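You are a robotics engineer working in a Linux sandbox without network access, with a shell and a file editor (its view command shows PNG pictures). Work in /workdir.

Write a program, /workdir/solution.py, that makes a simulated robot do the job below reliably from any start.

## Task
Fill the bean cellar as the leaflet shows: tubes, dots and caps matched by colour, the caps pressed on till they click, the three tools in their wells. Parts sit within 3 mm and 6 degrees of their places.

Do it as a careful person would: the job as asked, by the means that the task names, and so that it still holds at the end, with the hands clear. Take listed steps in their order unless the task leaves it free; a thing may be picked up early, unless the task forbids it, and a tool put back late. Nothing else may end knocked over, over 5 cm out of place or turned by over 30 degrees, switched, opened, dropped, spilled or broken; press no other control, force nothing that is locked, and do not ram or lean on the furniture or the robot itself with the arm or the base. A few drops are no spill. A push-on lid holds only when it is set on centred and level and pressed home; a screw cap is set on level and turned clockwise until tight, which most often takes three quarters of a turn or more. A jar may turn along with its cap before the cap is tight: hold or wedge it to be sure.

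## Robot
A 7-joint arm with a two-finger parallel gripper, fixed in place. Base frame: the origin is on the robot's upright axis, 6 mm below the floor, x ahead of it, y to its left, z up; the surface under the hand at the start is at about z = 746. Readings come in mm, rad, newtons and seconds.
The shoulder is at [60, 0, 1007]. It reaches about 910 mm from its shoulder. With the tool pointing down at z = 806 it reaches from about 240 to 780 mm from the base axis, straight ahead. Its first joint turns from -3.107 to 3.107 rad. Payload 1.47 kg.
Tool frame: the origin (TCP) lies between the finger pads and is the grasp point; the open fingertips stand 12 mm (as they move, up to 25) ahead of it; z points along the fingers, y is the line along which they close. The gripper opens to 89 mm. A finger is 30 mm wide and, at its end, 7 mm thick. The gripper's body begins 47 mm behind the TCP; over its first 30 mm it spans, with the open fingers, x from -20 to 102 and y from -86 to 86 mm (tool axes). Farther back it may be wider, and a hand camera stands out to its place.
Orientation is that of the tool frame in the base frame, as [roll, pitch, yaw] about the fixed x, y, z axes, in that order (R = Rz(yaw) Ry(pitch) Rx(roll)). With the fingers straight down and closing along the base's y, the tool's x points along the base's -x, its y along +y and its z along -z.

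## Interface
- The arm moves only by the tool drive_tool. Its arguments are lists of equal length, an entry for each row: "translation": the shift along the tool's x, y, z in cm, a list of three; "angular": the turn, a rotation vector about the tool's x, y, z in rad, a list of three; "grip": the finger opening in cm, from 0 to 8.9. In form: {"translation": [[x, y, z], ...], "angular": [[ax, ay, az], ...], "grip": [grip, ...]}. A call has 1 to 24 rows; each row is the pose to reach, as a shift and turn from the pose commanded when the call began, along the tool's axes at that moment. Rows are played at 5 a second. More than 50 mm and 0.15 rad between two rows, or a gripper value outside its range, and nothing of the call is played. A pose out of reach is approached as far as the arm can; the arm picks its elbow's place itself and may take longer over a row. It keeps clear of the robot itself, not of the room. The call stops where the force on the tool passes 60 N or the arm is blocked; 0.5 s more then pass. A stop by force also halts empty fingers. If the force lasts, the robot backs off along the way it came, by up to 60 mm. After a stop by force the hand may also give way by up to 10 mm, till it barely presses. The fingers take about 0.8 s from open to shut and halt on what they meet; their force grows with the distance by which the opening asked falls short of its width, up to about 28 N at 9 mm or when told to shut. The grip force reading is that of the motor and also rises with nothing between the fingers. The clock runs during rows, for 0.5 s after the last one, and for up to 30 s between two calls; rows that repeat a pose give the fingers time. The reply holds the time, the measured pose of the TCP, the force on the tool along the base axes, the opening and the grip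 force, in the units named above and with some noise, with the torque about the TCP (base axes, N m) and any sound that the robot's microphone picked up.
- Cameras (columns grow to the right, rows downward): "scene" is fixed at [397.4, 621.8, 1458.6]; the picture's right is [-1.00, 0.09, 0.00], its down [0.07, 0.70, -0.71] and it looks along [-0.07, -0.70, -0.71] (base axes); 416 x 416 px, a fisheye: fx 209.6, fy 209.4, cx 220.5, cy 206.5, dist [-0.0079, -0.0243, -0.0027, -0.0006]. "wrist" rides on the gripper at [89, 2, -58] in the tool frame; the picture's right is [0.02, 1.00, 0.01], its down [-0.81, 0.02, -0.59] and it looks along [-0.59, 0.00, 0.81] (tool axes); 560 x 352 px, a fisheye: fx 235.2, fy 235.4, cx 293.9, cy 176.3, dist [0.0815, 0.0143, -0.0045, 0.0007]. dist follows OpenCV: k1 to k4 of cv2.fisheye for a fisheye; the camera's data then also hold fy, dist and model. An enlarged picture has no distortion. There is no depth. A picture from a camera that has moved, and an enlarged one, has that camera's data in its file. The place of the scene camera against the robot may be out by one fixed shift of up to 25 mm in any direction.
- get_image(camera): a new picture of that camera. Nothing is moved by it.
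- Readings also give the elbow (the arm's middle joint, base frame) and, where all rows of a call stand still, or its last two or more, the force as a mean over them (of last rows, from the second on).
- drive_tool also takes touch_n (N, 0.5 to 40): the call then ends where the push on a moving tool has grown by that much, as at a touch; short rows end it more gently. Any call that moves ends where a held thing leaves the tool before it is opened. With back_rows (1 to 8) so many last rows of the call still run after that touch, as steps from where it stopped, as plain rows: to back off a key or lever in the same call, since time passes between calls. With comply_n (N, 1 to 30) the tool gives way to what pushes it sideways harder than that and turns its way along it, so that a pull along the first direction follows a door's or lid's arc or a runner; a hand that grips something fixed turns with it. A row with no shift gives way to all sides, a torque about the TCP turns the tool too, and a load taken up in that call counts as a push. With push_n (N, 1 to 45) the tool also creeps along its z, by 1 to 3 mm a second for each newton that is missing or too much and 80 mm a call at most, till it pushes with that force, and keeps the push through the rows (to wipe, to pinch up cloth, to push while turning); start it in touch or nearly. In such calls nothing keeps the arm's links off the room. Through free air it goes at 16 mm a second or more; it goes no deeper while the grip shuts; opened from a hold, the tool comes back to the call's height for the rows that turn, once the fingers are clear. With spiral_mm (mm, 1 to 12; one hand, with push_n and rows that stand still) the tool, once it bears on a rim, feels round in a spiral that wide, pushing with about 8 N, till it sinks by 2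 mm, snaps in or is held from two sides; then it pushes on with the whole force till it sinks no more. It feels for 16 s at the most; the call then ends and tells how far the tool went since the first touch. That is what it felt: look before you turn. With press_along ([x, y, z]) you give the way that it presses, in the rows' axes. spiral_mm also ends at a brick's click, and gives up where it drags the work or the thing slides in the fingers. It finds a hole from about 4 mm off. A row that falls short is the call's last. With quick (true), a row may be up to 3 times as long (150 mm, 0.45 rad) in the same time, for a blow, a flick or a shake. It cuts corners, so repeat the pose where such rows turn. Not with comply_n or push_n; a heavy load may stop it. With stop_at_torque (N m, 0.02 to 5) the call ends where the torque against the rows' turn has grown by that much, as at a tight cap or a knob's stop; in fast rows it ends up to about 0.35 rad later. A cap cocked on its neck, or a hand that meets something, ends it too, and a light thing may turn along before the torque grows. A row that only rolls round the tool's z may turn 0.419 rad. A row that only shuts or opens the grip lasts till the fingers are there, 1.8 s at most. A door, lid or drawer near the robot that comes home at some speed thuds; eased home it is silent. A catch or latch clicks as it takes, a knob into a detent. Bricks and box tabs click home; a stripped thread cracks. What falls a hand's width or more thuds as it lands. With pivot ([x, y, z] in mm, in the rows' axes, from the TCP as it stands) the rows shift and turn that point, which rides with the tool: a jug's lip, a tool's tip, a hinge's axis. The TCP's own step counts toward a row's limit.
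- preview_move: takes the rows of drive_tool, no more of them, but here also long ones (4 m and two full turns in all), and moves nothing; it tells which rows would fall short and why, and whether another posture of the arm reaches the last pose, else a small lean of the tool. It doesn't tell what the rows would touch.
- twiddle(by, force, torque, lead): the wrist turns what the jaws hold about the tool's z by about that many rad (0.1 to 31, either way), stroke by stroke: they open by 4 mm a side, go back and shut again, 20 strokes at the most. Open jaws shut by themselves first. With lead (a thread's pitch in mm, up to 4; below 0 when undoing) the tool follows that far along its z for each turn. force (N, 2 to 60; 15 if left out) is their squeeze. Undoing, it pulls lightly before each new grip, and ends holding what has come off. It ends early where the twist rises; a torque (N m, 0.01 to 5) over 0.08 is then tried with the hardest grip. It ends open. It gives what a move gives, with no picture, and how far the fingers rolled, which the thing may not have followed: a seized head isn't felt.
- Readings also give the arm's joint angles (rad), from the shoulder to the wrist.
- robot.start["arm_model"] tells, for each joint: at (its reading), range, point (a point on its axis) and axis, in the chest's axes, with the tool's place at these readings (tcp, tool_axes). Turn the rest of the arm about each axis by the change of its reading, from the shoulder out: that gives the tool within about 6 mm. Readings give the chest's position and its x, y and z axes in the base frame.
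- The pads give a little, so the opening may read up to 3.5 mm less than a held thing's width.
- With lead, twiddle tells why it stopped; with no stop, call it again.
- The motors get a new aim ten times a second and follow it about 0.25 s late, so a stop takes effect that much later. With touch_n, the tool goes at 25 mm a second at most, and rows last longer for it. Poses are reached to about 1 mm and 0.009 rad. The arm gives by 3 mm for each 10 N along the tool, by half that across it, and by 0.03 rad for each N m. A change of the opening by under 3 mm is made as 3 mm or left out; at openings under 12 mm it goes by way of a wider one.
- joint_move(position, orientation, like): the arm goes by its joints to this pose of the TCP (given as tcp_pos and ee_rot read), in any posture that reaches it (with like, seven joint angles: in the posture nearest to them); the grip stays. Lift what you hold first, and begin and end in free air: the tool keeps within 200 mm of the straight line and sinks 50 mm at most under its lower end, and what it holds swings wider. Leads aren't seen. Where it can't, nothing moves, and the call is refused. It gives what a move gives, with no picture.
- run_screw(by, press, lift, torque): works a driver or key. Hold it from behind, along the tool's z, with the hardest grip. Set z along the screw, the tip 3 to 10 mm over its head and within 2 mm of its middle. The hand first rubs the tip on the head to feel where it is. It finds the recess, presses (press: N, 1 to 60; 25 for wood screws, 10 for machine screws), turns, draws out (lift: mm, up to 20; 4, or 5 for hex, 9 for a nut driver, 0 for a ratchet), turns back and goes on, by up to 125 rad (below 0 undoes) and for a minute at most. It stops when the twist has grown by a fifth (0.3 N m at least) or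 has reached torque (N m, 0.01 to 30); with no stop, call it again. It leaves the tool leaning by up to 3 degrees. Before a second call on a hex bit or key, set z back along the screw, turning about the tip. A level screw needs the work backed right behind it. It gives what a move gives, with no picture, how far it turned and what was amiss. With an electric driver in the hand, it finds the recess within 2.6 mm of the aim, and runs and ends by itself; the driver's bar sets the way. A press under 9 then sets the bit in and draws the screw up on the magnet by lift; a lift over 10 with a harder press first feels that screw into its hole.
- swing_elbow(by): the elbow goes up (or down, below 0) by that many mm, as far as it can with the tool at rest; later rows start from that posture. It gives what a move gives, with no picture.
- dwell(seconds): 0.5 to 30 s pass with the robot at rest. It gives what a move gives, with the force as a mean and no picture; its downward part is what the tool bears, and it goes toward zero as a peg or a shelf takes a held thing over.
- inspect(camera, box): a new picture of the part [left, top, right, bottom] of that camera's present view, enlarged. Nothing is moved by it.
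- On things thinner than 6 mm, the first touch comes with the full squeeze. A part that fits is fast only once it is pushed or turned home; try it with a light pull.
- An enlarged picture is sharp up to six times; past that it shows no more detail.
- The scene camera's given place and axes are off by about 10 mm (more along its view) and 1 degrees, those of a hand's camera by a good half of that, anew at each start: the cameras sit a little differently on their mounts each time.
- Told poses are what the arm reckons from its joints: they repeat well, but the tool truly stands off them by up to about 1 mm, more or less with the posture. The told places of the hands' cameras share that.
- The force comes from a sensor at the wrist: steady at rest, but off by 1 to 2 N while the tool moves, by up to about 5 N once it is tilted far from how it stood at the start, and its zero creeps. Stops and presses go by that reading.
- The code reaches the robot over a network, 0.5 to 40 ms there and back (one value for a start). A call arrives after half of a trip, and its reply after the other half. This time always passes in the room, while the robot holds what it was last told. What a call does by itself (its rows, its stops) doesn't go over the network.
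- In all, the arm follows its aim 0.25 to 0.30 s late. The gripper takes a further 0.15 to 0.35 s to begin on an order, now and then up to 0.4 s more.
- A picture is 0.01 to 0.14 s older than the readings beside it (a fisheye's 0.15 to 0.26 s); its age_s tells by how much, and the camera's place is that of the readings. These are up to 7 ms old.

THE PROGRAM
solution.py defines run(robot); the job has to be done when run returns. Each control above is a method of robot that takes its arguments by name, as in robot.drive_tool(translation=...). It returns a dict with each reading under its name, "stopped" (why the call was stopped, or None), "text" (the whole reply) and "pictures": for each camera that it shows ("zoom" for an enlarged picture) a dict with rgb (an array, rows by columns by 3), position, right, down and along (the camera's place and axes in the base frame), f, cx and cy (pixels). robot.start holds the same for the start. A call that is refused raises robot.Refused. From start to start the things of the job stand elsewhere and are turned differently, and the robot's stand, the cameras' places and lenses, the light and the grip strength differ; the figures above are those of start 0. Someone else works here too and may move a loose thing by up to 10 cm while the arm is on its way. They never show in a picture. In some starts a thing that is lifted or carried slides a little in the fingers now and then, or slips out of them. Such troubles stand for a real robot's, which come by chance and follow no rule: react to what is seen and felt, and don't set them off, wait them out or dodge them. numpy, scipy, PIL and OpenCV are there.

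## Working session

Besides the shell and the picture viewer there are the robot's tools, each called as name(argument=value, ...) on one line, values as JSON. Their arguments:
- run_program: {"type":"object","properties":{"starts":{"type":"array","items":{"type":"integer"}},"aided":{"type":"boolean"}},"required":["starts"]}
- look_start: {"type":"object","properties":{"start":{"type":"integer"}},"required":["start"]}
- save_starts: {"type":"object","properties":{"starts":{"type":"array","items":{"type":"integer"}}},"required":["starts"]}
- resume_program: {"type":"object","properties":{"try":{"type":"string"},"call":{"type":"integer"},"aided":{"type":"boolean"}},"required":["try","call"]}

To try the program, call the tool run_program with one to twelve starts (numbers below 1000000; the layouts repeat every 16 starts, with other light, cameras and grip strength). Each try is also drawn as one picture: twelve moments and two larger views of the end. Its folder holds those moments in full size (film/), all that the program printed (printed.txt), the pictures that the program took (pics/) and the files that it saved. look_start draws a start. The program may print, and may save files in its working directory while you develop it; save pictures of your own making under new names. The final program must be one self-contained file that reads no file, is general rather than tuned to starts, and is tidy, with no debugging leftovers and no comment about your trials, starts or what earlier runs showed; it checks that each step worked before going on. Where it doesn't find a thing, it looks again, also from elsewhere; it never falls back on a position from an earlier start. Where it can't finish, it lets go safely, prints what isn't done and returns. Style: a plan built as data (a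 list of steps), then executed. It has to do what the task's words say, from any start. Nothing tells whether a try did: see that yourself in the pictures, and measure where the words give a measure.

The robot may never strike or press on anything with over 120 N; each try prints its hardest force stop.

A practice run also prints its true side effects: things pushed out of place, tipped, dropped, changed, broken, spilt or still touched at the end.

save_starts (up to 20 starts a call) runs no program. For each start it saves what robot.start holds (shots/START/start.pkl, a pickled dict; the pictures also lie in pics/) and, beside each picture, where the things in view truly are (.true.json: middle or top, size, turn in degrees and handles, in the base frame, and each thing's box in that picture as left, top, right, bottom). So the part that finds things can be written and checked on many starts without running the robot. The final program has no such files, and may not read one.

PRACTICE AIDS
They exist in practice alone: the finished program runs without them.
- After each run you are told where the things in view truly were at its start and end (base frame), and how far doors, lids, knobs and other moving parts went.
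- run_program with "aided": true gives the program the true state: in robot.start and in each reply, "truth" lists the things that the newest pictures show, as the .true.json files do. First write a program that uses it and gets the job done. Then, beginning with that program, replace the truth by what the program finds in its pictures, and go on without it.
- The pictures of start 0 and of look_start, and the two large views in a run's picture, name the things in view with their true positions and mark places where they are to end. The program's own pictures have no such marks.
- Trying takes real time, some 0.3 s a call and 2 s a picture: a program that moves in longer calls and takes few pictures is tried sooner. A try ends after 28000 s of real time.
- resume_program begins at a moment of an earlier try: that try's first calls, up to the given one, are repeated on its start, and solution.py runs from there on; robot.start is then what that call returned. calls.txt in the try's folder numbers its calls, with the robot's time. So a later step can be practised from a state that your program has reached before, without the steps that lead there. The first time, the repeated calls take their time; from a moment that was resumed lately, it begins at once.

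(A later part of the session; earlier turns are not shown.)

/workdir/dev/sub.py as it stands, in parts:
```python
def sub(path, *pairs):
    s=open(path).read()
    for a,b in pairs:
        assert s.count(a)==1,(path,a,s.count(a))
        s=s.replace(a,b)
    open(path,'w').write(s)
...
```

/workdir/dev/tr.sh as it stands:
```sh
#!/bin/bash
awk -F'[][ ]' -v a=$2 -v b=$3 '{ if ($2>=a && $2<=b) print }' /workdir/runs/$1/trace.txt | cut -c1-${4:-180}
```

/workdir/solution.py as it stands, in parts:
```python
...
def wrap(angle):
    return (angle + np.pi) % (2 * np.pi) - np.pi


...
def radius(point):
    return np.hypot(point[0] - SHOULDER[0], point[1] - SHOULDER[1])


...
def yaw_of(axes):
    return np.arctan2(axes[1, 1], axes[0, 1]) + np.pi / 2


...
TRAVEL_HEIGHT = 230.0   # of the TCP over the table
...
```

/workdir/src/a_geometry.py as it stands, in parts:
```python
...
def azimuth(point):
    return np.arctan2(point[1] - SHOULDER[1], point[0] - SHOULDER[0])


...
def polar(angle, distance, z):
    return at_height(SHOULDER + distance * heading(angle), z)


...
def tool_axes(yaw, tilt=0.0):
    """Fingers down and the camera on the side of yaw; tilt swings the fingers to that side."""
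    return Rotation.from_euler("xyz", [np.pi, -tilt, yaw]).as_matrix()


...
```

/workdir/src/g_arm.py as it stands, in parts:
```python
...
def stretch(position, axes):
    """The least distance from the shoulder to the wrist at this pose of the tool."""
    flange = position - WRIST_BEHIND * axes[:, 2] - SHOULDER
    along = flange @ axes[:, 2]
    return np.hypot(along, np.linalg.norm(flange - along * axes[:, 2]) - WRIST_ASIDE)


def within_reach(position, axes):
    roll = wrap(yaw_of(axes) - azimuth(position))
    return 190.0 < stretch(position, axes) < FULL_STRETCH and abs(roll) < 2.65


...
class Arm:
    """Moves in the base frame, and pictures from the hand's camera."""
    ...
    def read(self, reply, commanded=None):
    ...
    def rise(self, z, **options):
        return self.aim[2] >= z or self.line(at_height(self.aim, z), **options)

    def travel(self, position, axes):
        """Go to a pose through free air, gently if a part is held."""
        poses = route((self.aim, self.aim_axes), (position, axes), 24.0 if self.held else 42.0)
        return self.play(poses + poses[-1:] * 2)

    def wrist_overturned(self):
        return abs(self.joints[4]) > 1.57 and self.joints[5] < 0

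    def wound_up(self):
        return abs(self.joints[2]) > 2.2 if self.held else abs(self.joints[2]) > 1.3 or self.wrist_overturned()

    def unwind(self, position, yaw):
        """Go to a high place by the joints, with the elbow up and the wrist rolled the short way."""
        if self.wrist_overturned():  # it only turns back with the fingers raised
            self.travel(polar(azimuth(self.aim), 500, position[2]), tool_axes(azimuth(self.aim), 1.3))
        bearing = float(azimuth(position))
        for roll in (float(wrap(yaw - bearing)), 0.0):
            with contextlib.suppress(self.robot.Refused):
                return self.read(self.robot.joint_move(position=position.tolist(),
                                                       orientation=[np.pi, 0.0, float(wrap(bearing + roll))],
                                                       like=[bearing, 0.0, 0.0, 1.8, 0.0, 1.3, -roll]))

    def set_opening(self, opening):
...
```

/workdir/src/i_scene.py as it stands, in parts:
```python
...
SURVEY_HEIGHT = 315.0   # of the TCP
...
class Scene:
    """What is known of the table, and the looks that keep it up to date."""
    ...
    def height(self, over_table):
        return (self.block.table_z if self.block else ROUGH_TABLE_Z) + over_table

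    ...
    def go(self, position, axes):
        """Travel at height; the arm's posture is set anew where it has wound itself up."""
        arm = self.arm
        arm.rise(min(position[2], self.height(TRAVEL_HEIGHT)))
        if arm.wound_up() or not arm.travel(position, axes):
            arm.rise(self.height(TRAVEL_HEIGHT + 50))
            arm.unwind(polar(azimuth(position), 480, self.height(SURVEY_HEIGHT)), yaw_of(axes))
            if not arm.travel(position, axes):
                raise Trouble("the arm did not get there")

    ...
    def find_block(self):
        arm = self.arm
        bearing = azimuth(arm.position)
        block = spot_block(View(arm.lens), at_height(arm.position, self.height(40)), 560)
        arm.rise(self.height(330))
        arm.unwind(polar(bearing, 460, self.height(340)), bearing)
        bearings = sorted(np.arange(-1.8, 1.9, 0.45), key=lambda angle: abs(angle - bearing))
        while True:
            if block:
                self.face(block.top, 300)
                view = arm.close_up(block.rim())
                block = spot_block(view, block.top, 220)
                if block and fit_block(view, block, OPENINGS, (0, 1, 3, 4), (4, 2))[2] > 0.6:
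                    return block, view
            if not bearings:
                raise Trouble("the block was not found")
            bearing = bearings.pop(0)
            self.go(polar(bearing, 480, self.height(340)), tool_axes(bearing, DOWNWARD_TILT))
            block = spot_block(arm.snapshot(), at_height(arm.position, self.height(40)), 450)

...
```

```bash
cd /workdir && cat src/a_geometry.py src/bw_hand.py src/h_grasp.py
```

```text
"""Fill the bean cellar: six tubes, six caps and three tools, in the leaflet's order.

The hand camera is calibrated on the holes of the block, the parts are found in a
survey of the table, and each part is measured again just before it is taken, while
it is held and after it is set down.  Lengths are in mm, angles in rad, forces in N.
"""
import collections
import contextlib
import functools
import itertools
import re
from dataclasses import dataclass, field, replace

import cv2
import numpy as np
from scipy import ndimage
from scipy.optimize import least_squares, linear_sum_assignment
from scipy.spatial.distance import cdist
from scipy.spatial.transform import Rotation

# ---------------------------------------------------------------- geometry

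SHOULDER = np.array([60.0, 0.0, 1007.0])
UP = np.array([0.0, 0.0, 1.0])
ROUGH_TABLE_Z = 746.0


def wrap(angle):
    return (angle + np.pi) % (2 * np.pi) - np.pi


def unit(vector):
    return vector / np.maximum(np.linalg.norm(vector, axis=-1, keepdims=True), 1e-12)


def heading(angle):
    return np.stack([np.cos(angle), np.sin(angle), np.zeros_like(angle)], -1)


def azimuth(point):
    return np.arctan2(point[1] - SHOULDER[1], point[0] - SHOULDER[0])


def radius(point):
    return np.hypot(point[0] - SHOULDER[0], point[1] - SHOULDER[1])


def polar(angle, distance, z):
    return at_height(SHOULDER + distance * heading(angle), z)


def at_height(point, z):
    return np.array([point[0], point[1], z])


def turn(rotvec):
    return Rotation.from_rotvec(rotvec).as_matrix()


def angle_between(a, b):
    return np.arctan2(np.linalg.norm(np.cross(a, b)), a @ b)


def swing(a, b):
    """The least rotation that takes direction a to direction b."""
    return turn(unit(np.cross(a, b)) * angle_between(a, b))


def tool_axes(yaw, tilt=0.0):
    """Fingers down and the camera on the side of yaw; tilt swings the fingers to that side."""
    return Rotation.from_euler("xyz", [np.pi, -tilt, yaw]).as_matrix()


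def yaw_of(axes):
    return np.arctan2(axes[1, 1], axes[0, 1]) + np.pi / 2


def directions(spacing):
    """Unit vectors all round, about this angle apart."""
    leans = np.linspace(0, np.pi, round(np.pi / spacing) + 1)
    counts = np.maximum(np.rint(2 * np.pi * np.sin(leans) / spacing), 1)
    return cones(zip(leans, counts))


def cones(rings):
    """Unit vectors spread evenly round the vertical, for each (lean, count)."""
    return [np.sin(lean) * way + np.cos(lean) * UP
            for lean, count in rings for way in heading(np.arange(count) * 2 * np.pi / count)]


def lattice(*ticks):
    return np.stack(np.meshgrid(*ticks, indexing="ij"), -1).reshape(-1, len(ticks)).astype(float)


def ramp(value, low, high):
    return np.clip((value - low) / (high - low), 0, 1).astype(np.float32)


def peaks(score, spacing, count, floor):
    """(row, column) of the highest local maxima of a map."""
    rows, cols = np.nonzero((score == ndimage.maximum_filter(score, spacing)) & (score > floor))
    order = np.argsort(-score[rows, cols])[:count]
    return list(zip(rows[order], cols[order]))


# ---------------------------------------------------------------- the hand's bulk


def fingertip_reach(opening):
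    """How far the fingertips stand ahead of the TCP; they swing on 55 mm links."""
    return np.sqrt(55.0 ** 2 - (opening / 2 - 9.0) ** 2) - 30.0


def hand_boxes(opening):
    """Boxes (low corner, high corner; tool axes) that hold the fingers, the body and the camera."""
    tip, pad = fingertip_reach(opening), opening / 2
    finger = [((-15, pad, tip - 20), (15, pad + 8, tip)),
              ((-16, pad, tip - 42), (16, pad + 15, tip - 20)),
              ((-20, pad, tip - 60), (20, pad + 28, tip - 42)),
              ((-20, pad, -110), (20, pad + 45, tip - 60))]
    mirrored = [((x0, -y1, z0), (x1, -y0, z1)) for (x0, y0, z0), (x1, y1, z1) in finger]
    body = [((-22, -60, -77), (22, 60, -47)), ((-65, -65, -260), (45, 65, -77)),
            ((68, -32, -115), (114, 32, -44))]
    return np.array(finger + mirrored + body, float)


def box_corners(boxes):
    return np.array([list(itertools.product(*box.T)) for box in boxes])


def box_distance(points, boxes):
    """Each point's distance from the nearest box, below 0 inside it."""
    outside = np.maximum(boxes[:, 0] - points[..., None, :], points[..., None, :] - boxes[:, 1])
    return (np.linalg.norm(np.maximum(outside, 0), axis=-1) + np.minimum(outside.max(-1), 0)).min(-1)


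def fingers_hide(view, points):
    """Whether a finger stands between the points and the camera."""
    position, axes, opening = view.picture["hand"]
    eye = (view.eye - position) @ axes
    ways = (points - view.eye) @ axes + 1e-9
    cuts = (hand_boxes(opening + 1.5)[:8] - eye) / ways[:, None, None]
    enter, leave = cuts.min(2).max(2), cuts.max(2).min(2)
    return np.any((enter < leave) & (enter > 0) & (enter < 1), 1)


# ---------------------------------------------------------------- grasps

TRAVEL_HEIGHT = 230.0   # of the TCP over the table
LEAN_LIMIT = 0.3        # a part that leans less than this stands, upright or on its head
UPRIGHT_TILTS = (0.0, 0.1, -0.15, 0.2, 0.3, 0.4, 0.5, 0.6, 0.7)
EDGE_TILTS = (0.12, -0.12)  # for a hold with the pads' edges, where a part stands close by another
LYING_TILTS = (-0.4, -0.25, 0.0, 0.3, 0.6, 0.8, 0.95)
INVERTED_TILTS = {0.8: 0, 0.95: 5, 0.65: 10, -0.4: 25, 0.0: 70}  # with their costs
SWIVELS = (0.0, 0.35, -0.35)  # of the hand round a lying part
ROLLS = np.arange(-2.4, 2.41, 0.15)


@dataclass(frozen=True, eq=False)
class Grasp:
    """How to take a part."""
    axes: np.ndarray    # of the tool
    offset: np.ndarray  # of the TCP from the part's foot
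    width: float        # of the part between the pads
    opening: float      # of the fingers on their way to it
    cost: float

    def held(self, body):
        """The part in the tool's axes."""
        return replace(body, foot=-self.offset @ self.axes, axis=body.axis @ self.axes)


def upright_grasp(body, yaw, tilt):
    axes = body.frame @ tool_axes(yaw, tilt)
    width = body.scale * body.shape.width
    tips = body.scale * body.shape.grip_from
    aside = np.clip((body.scale * body.shape.grip_at - tips) * np.sin(tilt), -8, 8)
    if tilt in EDGE_TILTS:
        aside = -9 * np.sign(tilt)
    elif body.shape is CAP:
        aside = np.clip(40 * tilt, -6, 6)
    tips += 15 * abs(np.sin(tilt)) - aside * np.sin(tilt)
    return axes, tips * body.axis - axes @ (-aside, 0.0, fingertip_reach(width)), width


def fallen_grasp(body, height, axes):
    """The pads' lower corners go past the axis at this height, as far as the ground allows."""
    width = 2 * body.scale * body.shape.radius_at(height + np.array([-4, 0, 4])).max()
    steep, aslant = -axes[2, 2], axes[2, 0]
    depth = min(body.at(height)[2] - body.bottom - 2.5 - (width / 2 + 11) * abs(axes[2, 1]), body.shape.height / 2)
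    bite = np.clip(depth / (steep + abs(aslant)), 3, 10)
    aside = (15 - bite) * np.clip(aslant / 0.25, -1, 1)
    return axes, body.at(height) - body.foot - axes @ (-aside, 0.0, fingertip_reach(width) - bite), width


def grasps(body):
    """The ways to take a part as it stands or lies, the plainest first."""
    bearing = azimuth(body.foot)
    if body.lean < LEAN_LIMIT:
        ways = [(upright_grasp(body, bearing + roll, tilt), abs(roll) + 30 * abs(tilt) + 25 * (tilt in EDGE_TILTS))
                for roll in ROLLS for tilt in UPRIGHT_TILTS + EDGE_TILTS]
    elif body.lean > np.pi - LEAN_LIMIT:
        height, frame = min(14, body.shape.height / 3), swing(UP, -body.axis)
        ways = [(fallen_grasp(body, height, frame @ tool_axes(bearing + roll, tilt)), 3 * abs(roll) + cost)
                for roll in ROLLS for tilt, cost in INVERTED_TILTS.items()]
    else:
        along = np.arctan2(body.axis[1], body.axis[0])
        ways = [(fallen_grasp(body, height, turn(swivel * body.axis) @ tool_axes(yaw, tilt)),
                 10 * abs(tilt) + 4 * rank + 45 * abs(swivel))
                for rank, height in enumerate(body.shape.grip_lying)
                for yaw, tilt, swivel in itertools.product((along, along + np.pi), LYING_TILTS, SWIVELS)]
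    return sorted((Grasp(axes, offset, width, width + 2 * gap, cost + 1.5 * (7 - gap))
                   for (axes, offset, width), cost in ways for gap in (7.0, 4.0)), key=lambda grasp: grasp.cost)


def upright_tilt(held):
    """The tool's tilt at which a held part stands upright."""
    return np.arctan2(held.axis[0], -held.axis[2])


class Surroundings:
    """What the hand has to keep clear of: the table with its boards, and points on things."""

    def __init__(self, table_z, points):
        self.table_z, self.points = table_z, points

    def room(self, position, axes, opening):
        """The least distance of hand and forearm from anything, on the straight way down to a pose."""
        boxes = hand_boxes(opening)
        corners = box_corners(boxes) @ axes.T + position
        low, high = corners.min((0, 1)) - 10, corners.max((0, 1)) + 10
        near = self.points[np.all((self.points > low) & (self.points < high), 1)]
        local = (near - position - np.array([0, 15, 30, 50])[:, None, None] * UP) @ axes
        hand_room = box_distance(local, boxes).min(initial=corners[8:, :, 2].min() - self.table_z - 5)
        bone = forearm(position, axes)
        arm_room = min(cdist(bone, self.points).min(), bone[0, 2] - self.table_z - 20) - FOREARM_RADIUS
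        return min(hand_room, arm_room)

    def cost(self, position, axes, opening):
        """How awkward a pose is; endless where it is out of reach or the hand would hit something."""
        if not all(within_reach(at_height(position, z), axes) for z in (position[2], self.table_z + TRAVEL_HEIGHT)):
            return np.inf
        room = self.room(position, axes, opening)
        return 5 * max(0, 4 - room) + max(0, 10 - room) if room > -4 else np.inf
```

```bash
cd /workdir && dev/tr.sh 026_start137 966 986 230; echo; dev/tr.sh 026_start136 1014 1020 230; echo; dev/tr.sh 025_start126 374 382 230; grep -l swing_elbow -r dev/*.py runs/*/solution.py | head
```

```text
[966 1976s]    d 5 [524.9 148.3 884.6] F [1 0 0] w 29.3 J [-0.5 -2.  -0.2  1.1  1.2] T[535 138 758]/90
[967 1976s] measure reach_for brush 0.79 d [ 1.8 -1.7 -1. ] ax [0.1 0.1] mid [534.5 139.2 757.2] /90 T[535 138 758]/90
[968 1981s]    d 18 t5 [525.8 147.5 807.1] F [1 0 0] w 29.3 J [-0.6 -2.2 -0.4  0.9  1.3] T[535 138 758]/90
[969 1981s] measure reach_for brush 0.79 d [ 0.4 -0.5 -0. ] ax [ 0.8 -1.1] mid [534.5 139.2 756.9] /88 T[535 138 758]/90
[970 1984s]    d 9 t5 [526.2 147.9 777.8] F [0 1 3] w 29.3 J [-0.7 -2.2 -0.4  0.9  1.3] T[535 138 758]/90
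[971 1984s] measure reach_for brush 0.79 d [-0.2 -0.  -1.9] ax [-0.5  0.6] mid [535.8 137.7 757.2] /89 T[535 138 758]/90
[972 1987s]    d 2 [526.4 147.7 778.1] F [0 0 5] w 17.1 J [-0.7 -2.2 -0.4  0.9  1.3] T[535 138 758]/89
[973 1988s]    d 3 [526.2 147.1 796.5] F [1 0 0] w 17.1 J [-0.7 -2.2 -0.4  0.9  1.3] T[534 137 776]/89
[973 1988s] SET_DOWN
[974 1991s]    d 5 [525.5 147.8 920. ] F [1 0 0] w 17.1 J [-0.5 -2.  -0.2  1.2  1.2] T[533 138 900]/89
[975 1995s]    d 24 [394.3 410.4 919.5] F [1 0 0] w 17.1 J [-1.1 -1.6 -0.9  1.7  1. ] out of reach, approached as far as the arm can: row 16 (row 16: joint 1 at its end (1 is at the shoulder); sho T[406 415 899]/90
[976 1996s]    d 4 [395.4 408.1 943. ] F [0 0 0] w 17.1 J [-1.  -1.7 -0.8  1.7  0.9] out of reach, approached as far as the arm can: row 2 (row 2: joint 1 at its end (1 is at the shoulder); short T[407 413 923]/90
[977 1996s] joint_move REFUSED it found no way there; nothing moved
[977 1996s] joint_move REFUSED it found no way there; nothing moved
[977 1997s]    d 15 [394.6 409.6 943.4] F [1 0 0] w 17.1 J [-1.  -1.6 -0.8  1.7  0.9] out of reach, approached as far as the arm can: row 1 (row 1: joint 1 at its end (1 is at the shoulder); short T[406 414 924]/90
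[977 1997s] TROUBLE go the arm did not get there
[977 1997s] PERFORM brush
[977 1997s] SET_DOWN
[978 1999s]    d 15 [394.6 409.5 943.3] F [1 0 0] w 17.1 J [-1.  -1.6 -0.8  1.7  0.9] out of reach, approached as far as the arm can: row 1 (row 1: joint 1 at its end (1 is at the shoulder); short T[406 414 923]/90
[979 2000s]    d 3 [395.9 407.9 955.6] F [1 0 0] w 17.1 J [-1.  -1.6 -0.8  1.7  0.9] out of reach, approached as far as the arm can: row 1 (row 1: joint 1 at its end (1 is at the shoulder); short T[408 413 936]/91
[980 2000s] joint_move REFUSED it found no way there; nothing moved
[980 2000s] joint_move REFUSED it found no way there; nothing moved
[980 2000s]    d 15 [395.9 409.4 955.2] F [1 0 0] w 17.1 J [-1.  -1.6 -0.8  1.7  0.9] out of reach, approached as far as the arm can: row 1 (row 1: joint 1 at its end (1 is at the shoulder); short T[408 414 936]/91
[980 2000s] TROUBLE go the arm did not get there
[980 2000s] PERFORM brush
[980 2000s] SET_DOWN
[981 2002s]    d 15 [395.7 409.4 955.3] F [1 0 0] w 17.1 J [-1.  -1.6 -0.8  1.7  0.9] out of reach, approached as far as the arm can: row 1 (row 1: joint 1 at its end (1 is at the shoulder); short T[408 414 936]/91
[982 2003s]    d 2 [396.4 409.2 965.5] F [1 0 0] w 17.1 J [-1.  -1.6 -0.8  1.7  0.9] out of reach, approached as far as the arm can: row 1 (row 1: joint 1 at its end (1 is at the shoulder); short T[408 414 946]/91
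[983 2003s] joint_move REFUSED it found no way there; nothing moved
[983 2003s] joint_move REFUSED it found no way there; nothing moved
[983 2004s]    d 15 [396.5 409.1 965.5] F [1 0 0] w 17.1 J [-1.  -1.6 -0.8  1.7  0.9] out of reach, approached as far as the arm can: row 1 (row 1: joint 1 at its end (1 is at the shoulder); short T[409 414 946]/91
[983 2004s] TROUBLE go the arm did not get there
[983 2004s] PERFORM brush
[983 2004s] SET_DOWN
[984 2006s]    d 15 [392.2 411.5 964.2] F [1 0 0] w 17.1 J [-1.  -1.6 -0.9  1.7  1. ] out of reach, approached as far as the arm can: row 2 (row 2: joint 1 at its end (1 is at the shoulder); short T[404 417 945]/92
[985 2007s]    d 2 [394.2 411.  972.9] F [1 0 0] w 17.1 J [-1.  -1.6 -0.8  1.8  0.9] out of reach, approached as far as the arm can: row 1 (row 1: joint 1 at its end (1 is at the shoulder); short T[406 416 954]/92
[986 2010s]    j 0 [ 199.2  459.  1048.4] F [1 0 0] w 17.1 J [ 0.  -0.1  0.   1.3 -0. ] T[ 204  475 1030]/103

[1014 2152s]    d 3 [ 456.  -538.9  836.1] F [-2 -1 -1] w 17.6 J [-0.7 -2.7 -1.  -0.2  0.4] T[ 462 -543  807]/180
[1014 2152s] SET_DOWN
[1015 2154s]    d 4 [ 455.6 -538.2  930.4] F [-2 -1 -1] w 17.6 J [-0.7 -2.2 -0.9  0.1  0.2] T[ 462 -543  902]/180
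[1016 2155s]    d 4 [ 454.9 -538.5 1023.7] F [-2 -1 -1] w 17.6 J [-0.6 -1.9 -0.7  0.3  0.1] T[ 461 -543  995]/180
[1017 2155s] joint_move REFUSED it found no way there; nothing moved
[1017 2155s] joint_move REFUSED it found no way there; nothing moved
[1017 2158s]    d 9 [ 458.5 -536.   930.3] F [-2 -1 -1] w 17.6 J [-0.5 -2.6 -1.4  0.2  1.3] T[ 463 -543  902]/179
[1018 2163s]    d 22 t3 [ 458.7 -536.3  823.9] F [-2 -1 -1] w 17.6 J [-0.7 -2.6 -2.   0.3  1.8] T[ 463 -543  795]/179
[1019 2166s]    d 24 t2 [ 458.2 -536.1  815.3] F [-2 -1  0] w 17.6 J [-0.7 -2.6 -2.1  0.3  1.8] stopped in row 12: TOUCH T[ 462 -543  787]/180
[1020 2167s]    d 2 [ 458.2 -536.1  815.3] F [-2 -1 -1] w 27.7 J [-0.7 -2.6 -2.1  0.3  1.8] T[ 462 -543  786]/180

[374 737s]    d 4 [562.7 -93.4 903.8] F [0 0 0] w 35.5 J [-1.  -2.   2.2 -1.4 -2.6] T[563 -93 887]/0
[375 740s]    d 24 [531.1 149.  902.7] F [0 0 0] w 35.5 J [-1.3 -1.5  1.9 -1.7 -3.1] out of reach, approached as far as the arm can: row 13 (row 13: joint 6, 7 at its end (1 is at the shoulder);  T[531 149 886]/0
[376 741s]    d 5 [528.9 148.9 911.9] F [0 0 0] w 35.5 J [-1.3 -1.5  1.9 -1.7 -3.1] out of reach, approached as far as the arm can: row 1 (row 1: joint 6, 7 at its end (1 is at the shoulder); sh T[529 149 895]/0
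[377 745s]    d 17 [ 536.   151.7 1063.2] F [ 0  0 -1] w 35.5 J [-1.  -1.2  0.8 -1.2 -1.3] T[ 551  157 1059]/75
[378 745s] joint_move REFUSED it found no way there; nothing moved
[378 745s] joint_move REFUSED it found no way there; nothing moved
[378 751s]    d 24 [378.7 353.4 902.2] F [0 0 0] w 35.5 J [ 0.1 -0.4  0.   0.9 -1.5] T[379 354 885]/0
[379 751s] measure gauge_held cap 0.82 d [-0.5  0.1 -0.6] ax [ 0.3 -0.3] mid [379.2 352.8 883.6] /1 T[379 354 885]/0
[379 751s] held [-0.1 -0.1 27.2] -0.0 mid [378.8 353.3 884.1] T[379 354 885]/0
[380 751s] block True [457.2 266.8 788.6] -33.26
[381 751s] measure verify tube 0.88 d [ 0.1  0.3 -0.1] ax [-0.1  0.1] mid [378.3 352.5 804.6] /0 T[378 353 806]/0
[382 753s]    d 1 [378.9 353.4 903.1] F [0 0 0] w 35.5 J [ 0.1 -0.4  0.   0.9 -1.5] T[379 354 886]/0
runs/007_start22/solution.py
runs/019_start37/solution.py
```

```bash
cd /workdir && grep -h -B2 -A3 "out of reach" runs/026_start145/trace.txt runs/026_start135/trace.txt runs/026_start133/trace.txt | cut -c1-210 | head -70
```

```text
[247 490s]    d 4 [399.1 312.2 934.3] F [ 0  0 -1] w 29.5 J [-0.3 -0.2  2.9  0.5 -3. ] T[416 331 922]/0
[248 490s] MOVED red bean tube [386.0, 297.0, 902.0] [377.0, 354.0, 901.0] 2 tcp was [399.1 312.2 934.3]
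[248 492s]    d 24 [391.8 368.  933.1] F [ 0  0 -1] w 29.5 J [-0.5  1.3  3.1  0.5 -2.6] out of reach, approached as far as the arm can: row 5 (row 5: the arm would meet the robot's body; short by 15 T[410 385 9
[249 492s] MOVED red bean tube [377.0, 354.0, 901.0] [377.0, 353.0, 990.0] 2 tcp was [391.8 368.  933.1]
[249 494s]    d 3 [ 391.9  367.5 1022.1] F [ 0  0 -1] w 29.5 J [-0.6  1.   2.7  0.3 -2.2] T[ 411  385 1009]/0
[250 494s] MOVED red bean tube [377.0, 353.0, 990.0] [118.0, 462.0, 1057.0] 51 tcp was [ 391.9  367.5 1022.1]
--
[481 994s]    d 3 [627.5  81.9 808.1] F [0 0 0] w 30.0 J [-1.2 -2.  -1.   0.3 -0.5] T[653 120 792]/90
[482 996s]    d 5 [627.4  80.7 958. ] F [ 0  0 -1] w 30.0 J [-1.1 -1.6 -0.8  0.6 -0.5] T[653 119 941]/90
[483 999s]    d 24 [600.9 321.1 957.5] F [ 0  0 -1] w 30.0 J [-1.1 -1.6 -1.3  1.8 -0.8] out of reach, approached as far as the arm can: row 14 (row 14: joint 1 at its end (1 is at the shoulder); sho T[596 335 9
[484 1000s]    d 3 [601.9 319.7 961.7] F [ 0  0 -1] w 30.0 J [-1.1 -1.6 -1.3  1.8 -0.8] out of reach, approached as far as the arm can: row 1 (row 1: joint 1 at its end (1 is at the shoulder); short T[597 334 9
[485 1003s]    j 0 [ 395.2  343.7 1056.6] F [ 0  0 -1] w 30.0 J [ 0.  -0.1  0.   1.4 -1.6] T[ 379  357 1012]/45
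[486 1006s]    d 14 [526.6 475.4 957.7] F [ 0 -1 -1] w 30.0 J [ 0.9 -0.1 -0.7  1.5 -1.3] T[537 464 911]/1
[487 1006s] measure gauge_held tube 0.70 d [ 0.1 -0.  -0.3] ax [ 0.  -0.8] mid [537.8 465.  912.4] /1 T[537 464 911]/1
--
[349 741s] CONFIRM green tube
[349 741s] viewpoints 8
[350 745s]    d 1 [ 370.   260.6 1001.3] F [0 0 0] w 38.0 J [ 0.8 -2.4  0.9  0.7 -0.6] out of reach, approached as far as the arm can: row 1 (row 1: the arm would meet the robot's body; short by 20 T[494 429 75
[351 749s]    j 0 [ 395.2  343.3 1056.6] F [0 0 0] w 38.0 J [ 0.  -1.4  0.   1.4  0. ] T[494 429 756]/90
[352 752s]    d 9 [467.9 418.8 971.4] F [0 0 0] w 38.0 J [ 0.6 -1.   0.5  1.3 -0.3] T[494 429 756]/90
[353 753s]    d 5 [468.6 418.7 908.8] F [0 0 1] w 38.0 J [ 0.7 -1.   0.6  1.2 -0.3] T[494 429 756]/90
--
[365 780s] CONFIRM green tube
[365 780s] viewpoints 8
[366 784s]    d 1 [ 370.2  261.  1000.2] F [0 0 1] w 38.0 J [ 0.8 -2.4  0.9  0.7 -0.6] out of reach, approached as far as the arm can: row 1 (row 1: the arm would meet the robot's body; short by 22 T[494 429 75
[367 788s]    j 0 [ 395.4  343.5 1056.4] F [0 0 0] w 38.0 J [ 0.  -0.2  0.   1.4  0. ] T[494 429 756]/90
[368 790s]    d 9 [468.4 417.9 971.2] F [0 0 1] w 38.0 J [ 0.4 -0.2  0.1  1.2 -0. ] T[494 429 756]/90
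[369 791s]    d 5 [468.4 418.5 908.8] F [0 0 1] w 38.0 J [ 0.4 -0.2  0.1  1.1 -0. ] T[494 429 756]/90
--
[397 861s]    d 5 [468.9 418.5 908.8] F [0 0 1] w 38.0 J [-0.9 -1.8 -0.9  1.4  0.5] T[494 429 756]/90
[399 862s]    d 3 [468.7 418.7 971.5] F [0 0 1] w 38.0 J [-0.8 -1.8 -0.8  1.5  0.5] T[494 429 756]/90
[400 863s]    d 2 [469.8 417.7 999.4] F [0 0 0] w 38.0 J [-0.9 -1.6 -0.9  1.6  0.5] out of reach, approached as far as the arm can: row 2 (row 2: joint 1 at its end (1 is at the shoulder); short T[494 429 756]/
[401 866s]    j 0 [ 413.3  325.4 1056. ] F [0 0 1] w 38.0 J [ 0.  -0.1  0.   1.4 -1.2] T[494 429 756]/90
[402 869s]    d 9 [494.3 400.3 972.1] F [1 0 1] w 38.0 J [ 0.4 -0.1  0.   1.2 -1.3] T[494 429 756]/90
[403 870s]    d 5 [494.3 400.5 908. ] F [0 0 1] w 38.0 J [ 0.5 -0.1  0.   1.1 -1.3] T[494 429 756]/90
--
[638 1381s]    d 24 [372.1 458.  971. ] F [1 0 1] w 41.5 J [-0.8 -1.6 -1.2  1.4 -1.5] T[371 462 751]/180
[639 1382s]    d 3 [371.7 461.1 970.7] F [0 0 0] w 41.5 J [-0.8 -1.6 -1.2  1.4 -1.5] T[371 462 751]/180
[640 1383s]    d 5 [374.2 459.4 937. ] F [1 0 0] w 41.5 J [-0.8 -1.6 -1.2  1.4 -1.4] out of reach, approached as far as the arm can: row 2 (row 2: joint 1 at its end (1 is at the shoulder); short T[371 462 751]
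[640 1383s] TROUBLE reach_for the way down was blocked
[640 1383s] PERFORM red cap
[640 1383s] SEEK red cap
--
[298 609s]    d 3 [365.8 529.4 814.5] F [ 0 -1  1] w 31.2 J [-1.1 -2.1 -1.5  0.1  0.7] T[370 577 793]/90
[299 611s]    d 5 [366.  530.1 964.5] F [ 0 -1  1] w 31.2 J [-1.1 -1.7 -1.1  0.4  0.4] T[370 578 943]/90
[300 614s]    d 24 [505.9 472.7 963.9] F [0 0 0] w 31.2 J [-1.1 -1.6 -1.1  1.4  1.4] out of reach, approached as far as the arm can: row 14 (row 14: joint 1 at its end (1 is at the shoulder); sho T[523 483 916]
[301 615s]    d 2 [507.6 471.3 970.1] F [0 0 0] w 31.2 J [-1.1 -1.6 -1.   1.4  1.4] out of reach, approached as far as the arm can: row 1 (row 1: joint 1 at its end (1 is at the shoulder); short T[525 482 922]/
[302 619s]    j 0 [ 462.5  261.5 1056.4] F [0 0 0] w 31.2 J [ 0.  -0.4  0.   1.4  1.8] T[ 470  246 1007]/44
[303 622s]    d 15 [637.2 374.8 964.5] F [ 0 -1  1] w 31.2 J [ 0.8 -0.2  0.9  1.5  1.3] T[629 396 917]/1
[304 622s] measure gauge_held tube 0.70 d [ 0.3  0.1 -0.3] ax [ 0.8 -1. ] mid [629.3 396.  917.7] /1 T[629 396 917]/1
```

```bash
cd /workdir && grep -n -B3 -A6 swing_elbow runs/019_start37/solution.py | head -40; cat runs/019_start37/printed.txt | head -30; cat runs/007_start22/printed.txt | head -30
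```

```text
6-    print(r["tcp_pos"], np.round(r["joint angles"], 2), r["elbow"], r["stopped"])
7-    for by in (100, 100):
8-        try:
9:            r = robot.swing_elbow(by=by); print(r["tcp_pos"], np.round(r["joint angles"], 2), r["elbow"])
10-        except Exception as e: print(e)
[380.9, 436.2, 849.5] [ 1.22  1.02 -0.7   1.   -2.53 -1.3   2.83] [186.0, 242.2, 1126.9] [-3.136, -0.004, 0.932]
[380.4, 434.5, 968.9] [ 1.04  1.06 -0.56  0.46 -2.66 -1.67  3.  ] [225.3, 225.0, 1111.1] None
[380.4, 434.5, 968.9] [ 1.04  1.06 -0.56  0.47 -2.66 -1.67  3.  ] [225.0, 225.0, 1111.9]
[380.4, 434.5, 968.8] [ 1.04  1.06 -0.56  0.47 -2.66 -1.67  3.  ] [225.0, 225.0, 1111.9]
clock: 2.2
tcp_pos: [485.2, 29.1, 1018.3]
ee_rot: [-3.14, -0.152, 2.215]
contact_force: [0.1, 0.6, 0.2]
wrist_torque: [-0.08, 0.01, 0.01]
grip_width: 88.9
finger_force: 0.1
joint angles: [0.733, 1.785, -2.546, 1.829, 1.543, 2.714, 3.063]
elbow: [299.1, 175.8, 987.2]
out of reach, approached as far as the arm can: row 8 (row 8: joint 7 at its end (1 is at the shoulder); short by 5.0 mm and 0.105 rad)
joints allow a turn about the tool's z of: [0.0, -6.109]
chest position: [0.2, 0.1, 1007.1]
chest axes: [[1.0, 0.0, 0.0], [0.0, 1.0, 0.0], [0.0, 0.0, 1.0]]
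short 189.0126450796348 1.915
[0.735, 1.784, -2.546, 1.827, 1.543, 2.714, 3.063] [299.1, 175.8, 987.2]
clock: 3.8
tcp_pos: [485.2, 29.2, 1018.5]
ee_rot: [-3.14, -0.152, 2.215]
contact_force: [-0.1, 0.0, 0.0]
wrist_torque: [0.0, 0.0, 0.01]
grip_width: 88.9
finger_force: 0.1
joint angles: [0.735, 1.784, -2.546, 1.829, 1.543, 2.714, 3.063]
elbow: [299.1, 175.8, 987.2]
out of reach, approached as far as the arm can: row 1
chest position: [0.1, 0.1, 1007.1]
chest axes: [[1.0, 0.0, 0.0], [0.0, 1.0, 0.0], [0.0, 0.0, 1.0]]
short 220.9296946994677 1.915
[0. 0. 0.] {} err [0. 0. 0.] [-3140.  -152.  2215.] 5.9
[0. 0. 0.] {} err [0. 0. 0.] [-3140.  -152.  2215.] 7.2
```

```bash
cd /workdir && cat src/a_geometry.py src/b_view.py src/bw_hand.py src/g_arm.py > solution.py && cat >> solution.py <<'E'

def run(robot):
    st = dict(robot.start); st["pictures"] = robot.get_image(camera="wrist")["pictures"]
    class R:
        start = st; Refused = robot.Refused
        def __getattr__(s, n): return getattr(robot, n)
    arm = Arm(R()); arm.opening = 18
    def show(t): print(t, arm.position.round(), np.round(arm.joints, 2))
    def sw(by):
        try:
            r = robot.swing_elbow(by=by); arm.read(r); show('swing %s %s %s' % (by, r['elbow'], r['clock']))
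            print([l for l in r['text'].split('\n') if not l.startswith(('clock','tcp','ee_','contact','wrist','grip','finger','joint a','elbow:','chest'))])
        except Exception as e: print('ref', e)
    show('start'); print(robot.start['elbow'], robot.start['clock'])
    p0, a0 = arm.position, arm.axes
    tgt = np.array([378.3, 235.4, 943.9]); ax = tool_axes(azimuth(tgt) - 0.3, 0.6)
    print(arm.travel(tgt, ax)); show('in')
    sw(200)
    sw(-30)
    for r in (450, 520, 600, 680):
        print(arm.travel(polar(azimuth(tgt), r, 1000), ax)); show('out %d' % r)
    sw(300)
    print(arm.travel(tgt, ax)); show('in')
    print(arm.travel(p0, a0)); show('far')
    sw(300)
    print(arm.travel(tgt, ax)); show('in')
    sw(300)
E
```

```text
(no output)
```

resume_program(try="026_start150", call=44)

```text
start 150: the program ran to its end; ended at 112 s after 14 calls; force stops 0; side effects: cellar tube red is still touched; picture: runs/027_start150/film.png
truly, at the start (base frame, mm): bean cellar block middle [480.0, 198.0, 757.0], turned -4.0 degrees; red bean tube middle [851.0, 117.0, 786.0], turned 17.0 degrees; orange bean tube middle [199.0, 503.0, 781.0], turned 123.0 degrees; yellow bean tube middle [254.0, 568.0, 781.0], turned -135.0 degrees; green bean tube middle [809.0, 62.0, 786.0], turned -145.0 degrees; blue bean tube middle [757.0, 100.0, 786.0], turned -90.0 degrees; purple bean tube middle [799.0, 156.0, 786.0], turned 98.0 degrees; bean funnel middle [341.0, 467.0, 772.0], turned 49.0 degrees; bean mister middle [706.0, 139.0, 779.0], turned 159.0 degrees; grinder brush middle [740.0, -5.0, 784.0], turned -71.0 degrees; red tube cap middle [347.0, 339.0, 762.0], turned 137.0 degrees; orange tube cap middle [316.0, 282.0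, 762.0], turned -60.0 degrees; yellow tube cap middle [221.0, 409.0, 762.0], turned -46.0 degrees; green tube cap middle [246.0, 315.0, 762.0], turned 38.0 degrees; blue tube cap middle [299.0, 383.0, 762.0], turned 180.0 degrees; purple tube cap middle [178.0, 349.0, 762.0], turned -108.0 degrees
truly, at the end (base frame, mm): bean cellar block middle [480.0, 198.0, 757.0], turned -4.0 degrees; red bean tube middle [386.0, 239.0, 904.0], turned 62.0 degrees; orange bean tube middle [199.0, 503.0, 781.0], turned 123.0 degrees; yellow bean tube middle [254.0, 568.0, 781.0], turned -135.0 degrees; green bean tube middle [809.0, 62.0, 786.0], turned -145.0 degrees; blue bean tube middle [757.0, 100.0, 786.0], turned -90.0 degrees; purple bean tube middle [799.0, 156.0, 786.0], turned 98.0 degrees; bean funnel middle [341.0, 467.0, 772.0], turned 49.0 degrees; bean mister middle [706.0, 139.0, 779.0], turned 159.0 degrees; grinder brush middle [740.0, -5.0, 784.0], turned -71.0 degrees; red tube cap middle [347.0, 339.0, 762.0], turned 137.0 degrees; orange tube cap middle [316.0, 282.0, 762.0], turned -60.0 degrees; yellow tube cap middle [221.0, 409.0, 762.0], turned -46.0 degrees; green tube cap middle [246.0, 315.0, 762.0], turned 38.0 degrees; blue tube cap middle [299.0, 383.0, 762.0], turned 180.0 degrees; purple tube cap middle [178.0, 349.0, 762.0], turned -108.0 degrees
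start [844. 120. 944.] [ 0.61  1.05 -0.81  0.95  0.38  0.84  0.57]
[304.0, 125.7, 1121.0] 82.8
True
in [379. 237. 943.] [ 3.06  0.75 -2.22  2.79  0.82  0.4  -0.17]
swing 200 [-112.0, 56.8, 1243.1] 88.0 [379. 237. 943.] [ 3.06  0.75 -2.22  2.79  0.82  0.4  -0.17]
['out of reach, approached as far as the arm can: row 1']
swing -30 [-112.0, 56.8, 1243.1] 88.9 [379. 237. 943.] [ 3.06  0.75 -2.22  2.79  0.82  0.4  -0.17]
['out of reach, approached as far as the arm can: row 1']
True
out 450 [ 422.  268. 1000.] [ 2.9   0.67 -2.22  2.56  0.66  0.51 -0.12]
True
out 520 [ 478.  310. 1000.] [ 2.61  0.45 -1.96  2.36  0.49  0.42  0.  ]
True
out 600 [ 542.  357. 1000.] [ 1.98  0.38 -1.38  2.08  0.38  0.43  0.1 ]
True
out 680 [ 606.  404. 1000.] [ 1.54  0.57 -1.02  1.73  0.5   0.55  0.04]
swing 300 [153.9, 118.0, 1263.9] 98.2 [ 606.  404. 1000.] [ 1.03  0.36 -0.41  1.74 -0.12  0.49  0.44]
['out of reach, approached as far as the arm can: row 1']
True
in [378. 235. 944.] [ 1.   -0.56 -0.37  2.78 -0.92  0.45  1.05]
True
far [844. 120. 942.] [ 0.43  0.94 -0.38  0.96 -0.09  0.81  0.76]
swing 300 [310.3, 91.9, 1139.9] 106.4 [844. 121. 943.] [ 0.43  0.94 -0.38  0.96 -0.09  0.81  0.76]
['out of reach, approached as far as the arm can: row 1']
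True
in [378. 236. 943.] [ 1.02 -0.55 -0.38  2.78 -0.94  0.45  1.07]
swing 300 [17.9, -104.1, 1283.0] 111.7 [379. 236. 944.] [ 1.01 -0.55 -0.38  2.78 -0.94  0.45  1.07]
['out of reach, approached as far as the arm can: row 1']
```

```bash
cd /workdir && cat dev/sub.py && python3 - <<'E'
import sys; sys.path.insert(0,'dev')
from sub import *
sub('src/g_arm.py', '''    def unwind(self, position, yaw):
        """Go to a high place by the joints, with the elbow up and the wrist rolled the short way."""
        if self.wrist_overturned():  # it only turns back with the fingers raised
            self.travel(polar(azimuth(self.aim), 500, position[2]), tool_axes(azimuth(self.aim), 1.3))
        bearing = float(azimuth(position))
        for roll in (float(wrap(yaw - bearing)), 0.0):
            with contextlib.suppress(self.robot.Refused):
                return self.read(self.robot.joint_move(position=position.tolist(),
                                                       orientation=[np.pi, 0.0, float(wrap(bearing + roll))],
                                                       like=[bearing, 0.0, 0.0, 1.8, 0.0, 1.3, -roll]))
''', '''    def raise_elbow(self):
        """An elbow that has sunk to one side winds the shoulder up when the arm reaches out or draws in."""
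        if 0.55 < abs(self.joints[2]) < 1.45:
            with contextlib.suppress(self.robot.Refused):
                self.read(self.robot.swing_elbow(by=300))

    def set_posture(self, bearing, z, roll=0.0):
        """Go by the joints to a plain posture with the upper arm upright; tells whether there was a way."""
        bearing, roll = float(bearing), float(roll)
        try:
            self.read(self.robot.joint_move(position=polar(bearing, 480, z).tolist(),
                                            orientation=[np.pi, 0.0, wrap(bearing + roll)],
                                            like=[bearing, 0.0, 0.0, 1.8, 0.0, 1.3, -roll]))
        except self.robot.Refused:
            return False
        return True

    def unwind(self, bearing, z, yaw):
        """Take a plain posture, if need be by way of a pose that is farther from the joints' ends."""
        if self.wrist_overturned():  # it only turns back with the fingers raised
            self.travel(polar(azimuth(self.aim), 500, z), tool_axes(azimuth(self.aim), 1.3))
        if not (self.set_posture(bearing, z, wrap(yaw - bearing)) or self.set_posture(bearing, z)):
            bearing = azimuth(self.aim) - 0.13 * self.joints[0]
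            self.travel(polar(bearing, 600, z), tool_axes(bearing, 0.3))
            self.set_posture(azimuth(self.aim), z)
''')
sub('src/i_scene.py', '''        if arm.wound_up() or not arm.travel(position, axes):
            arm.rise(self.height(TRAVEL_HEIGHT + 50))
            arm.unwind(polar(azimuth(position), 480, self.height(SURVEY_HEIGHT)), yaw_of(axes))
''', '''        if abs(radius(position) - radius(arm.aim)) > 20:
            arm.raise_elbow()
        if arm.wound_up() or not arm.travel(position, axes):
            arm.rise(self.height(TRAVEL_HEIGHT + 50))
            arm.unwind(azimuth(position), self.height(SURVEY_HEIGHT), yaw_of(axes))
''')
sub('src/i_scene.py', "arm.unwind(polar(bearing, 460, self.height(340)), bearing)", "arm.unwind(bearing, self.height(340), bearing)")
E
cat > dev/stress.py <<'E'

def run(robot):
    import time
    counts = collections.Counter()
    class R:
        start = robot.start; Refused = robot.Refused
        def __getattr__(s, n):
            def f(**k):
                counts[n] += 1
                try: r = getattr(robot, n)(**k)
                except robot.Refused: counts['refused ' + n] += 1; print('refused', n, np.round(arm.joints, 1)); raise
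                if n == 'swing_elbow': print('  swing', np.round(arm.joints, 1), np.round(r['joint angles'], 1), 'moved', np.round(np.array(r['tcp_pos']) - arm.position, 1))
                elif n == 'joint_move': print('  jm', np.round(arm.joints, 1), np.round(r['joint angles'], 1))
                elif 'out of reach' in r['text']:
                    counts['oor'] += 1; print('  oor', [l[40:120] for l in r['text'].split('\n') if 'out of reach' in l], np.round(r['joint angles'], 1))
                return r
            return f
    arm = Arm(R()); scene = Scene(arm)
    old = Arm.raise_elbow
    for mode in ('new', 'old'):
        Arm.raise_elbow = old if mode == 'new' else lambda s: None
        rng = np.random.default_rng(int(abs(robot.start['tcp_pos'][0]))); counts.clear()
        arm.rise(1076); arm.unwind(azimuth(arm.aim), 1086, azimuth(arm.aim))
        n = 0
        while n < 70:
            b = rng.uniform(-0.6, 1.3); p = polar(b, rng.uniform(330, 800), scene.height(rng.uniform(210, 250)))
            ax = tool_axes(b + rng.choice([rng.uniform(-2.4, 2.4), rng.uniform(-.8, .8)]), rng.choice([0, 0, .3, .57, .8, -.25]))
            if not within_reach(p, ax): continue
            n += 1
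            try: scene.go(p, ax)
            except Trouble as e: counts['trouble'] += 1; print('TROUBLE', p.round(), np.round(Rotation.from_matrix(ax).as_euler('xyz'), 2), round(b, 2), round(stretch(p, ax)))
        print('RESULT', mode, dict(counts))
E
cat src/*.py dev/stress.py > solution.py; python3 -m py_compile solution.py
```

```text
def sub(path, *pairs):
    s=open(path).read()
    for a,b in pairs:
        assert s.count(a)==1,(path,a,s.count(a))
        s=s.replace(a,b)
    open(path,'w').write(s)
def subdef(path, name, new):
    """replace a def (function or method) by name"""
    import re
    s=open(path).read(); L=s.split('\n')
    i=[k for k,l in enumerate(L) if re.match(r'\s*def %s\('%name,l)]; assert len(i)==1,(name,i); i=i[0]
    ind=len(L[i])-len(L[i].lstrip()); j=i+1
    while j<len(L) and (not L[j].strip() or len(L[j])-len(L[j].lstrip())>ind): j+=1
    k=j
    while not L[k-1].strip(): k-=1
    L[i:(k if new else j)]=new.strip('\n').split('\n') if new else []
    open(path,'w').write('\n'.join(L))Traceback (most recent call last):
  File "<stdin>", line 3, in <module>
  File "/workdir/dev/sub.py", line 3, in sub
    for a,b in pairs:
        ^^^
ValueError: too many values to unpack (expected 2)
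```

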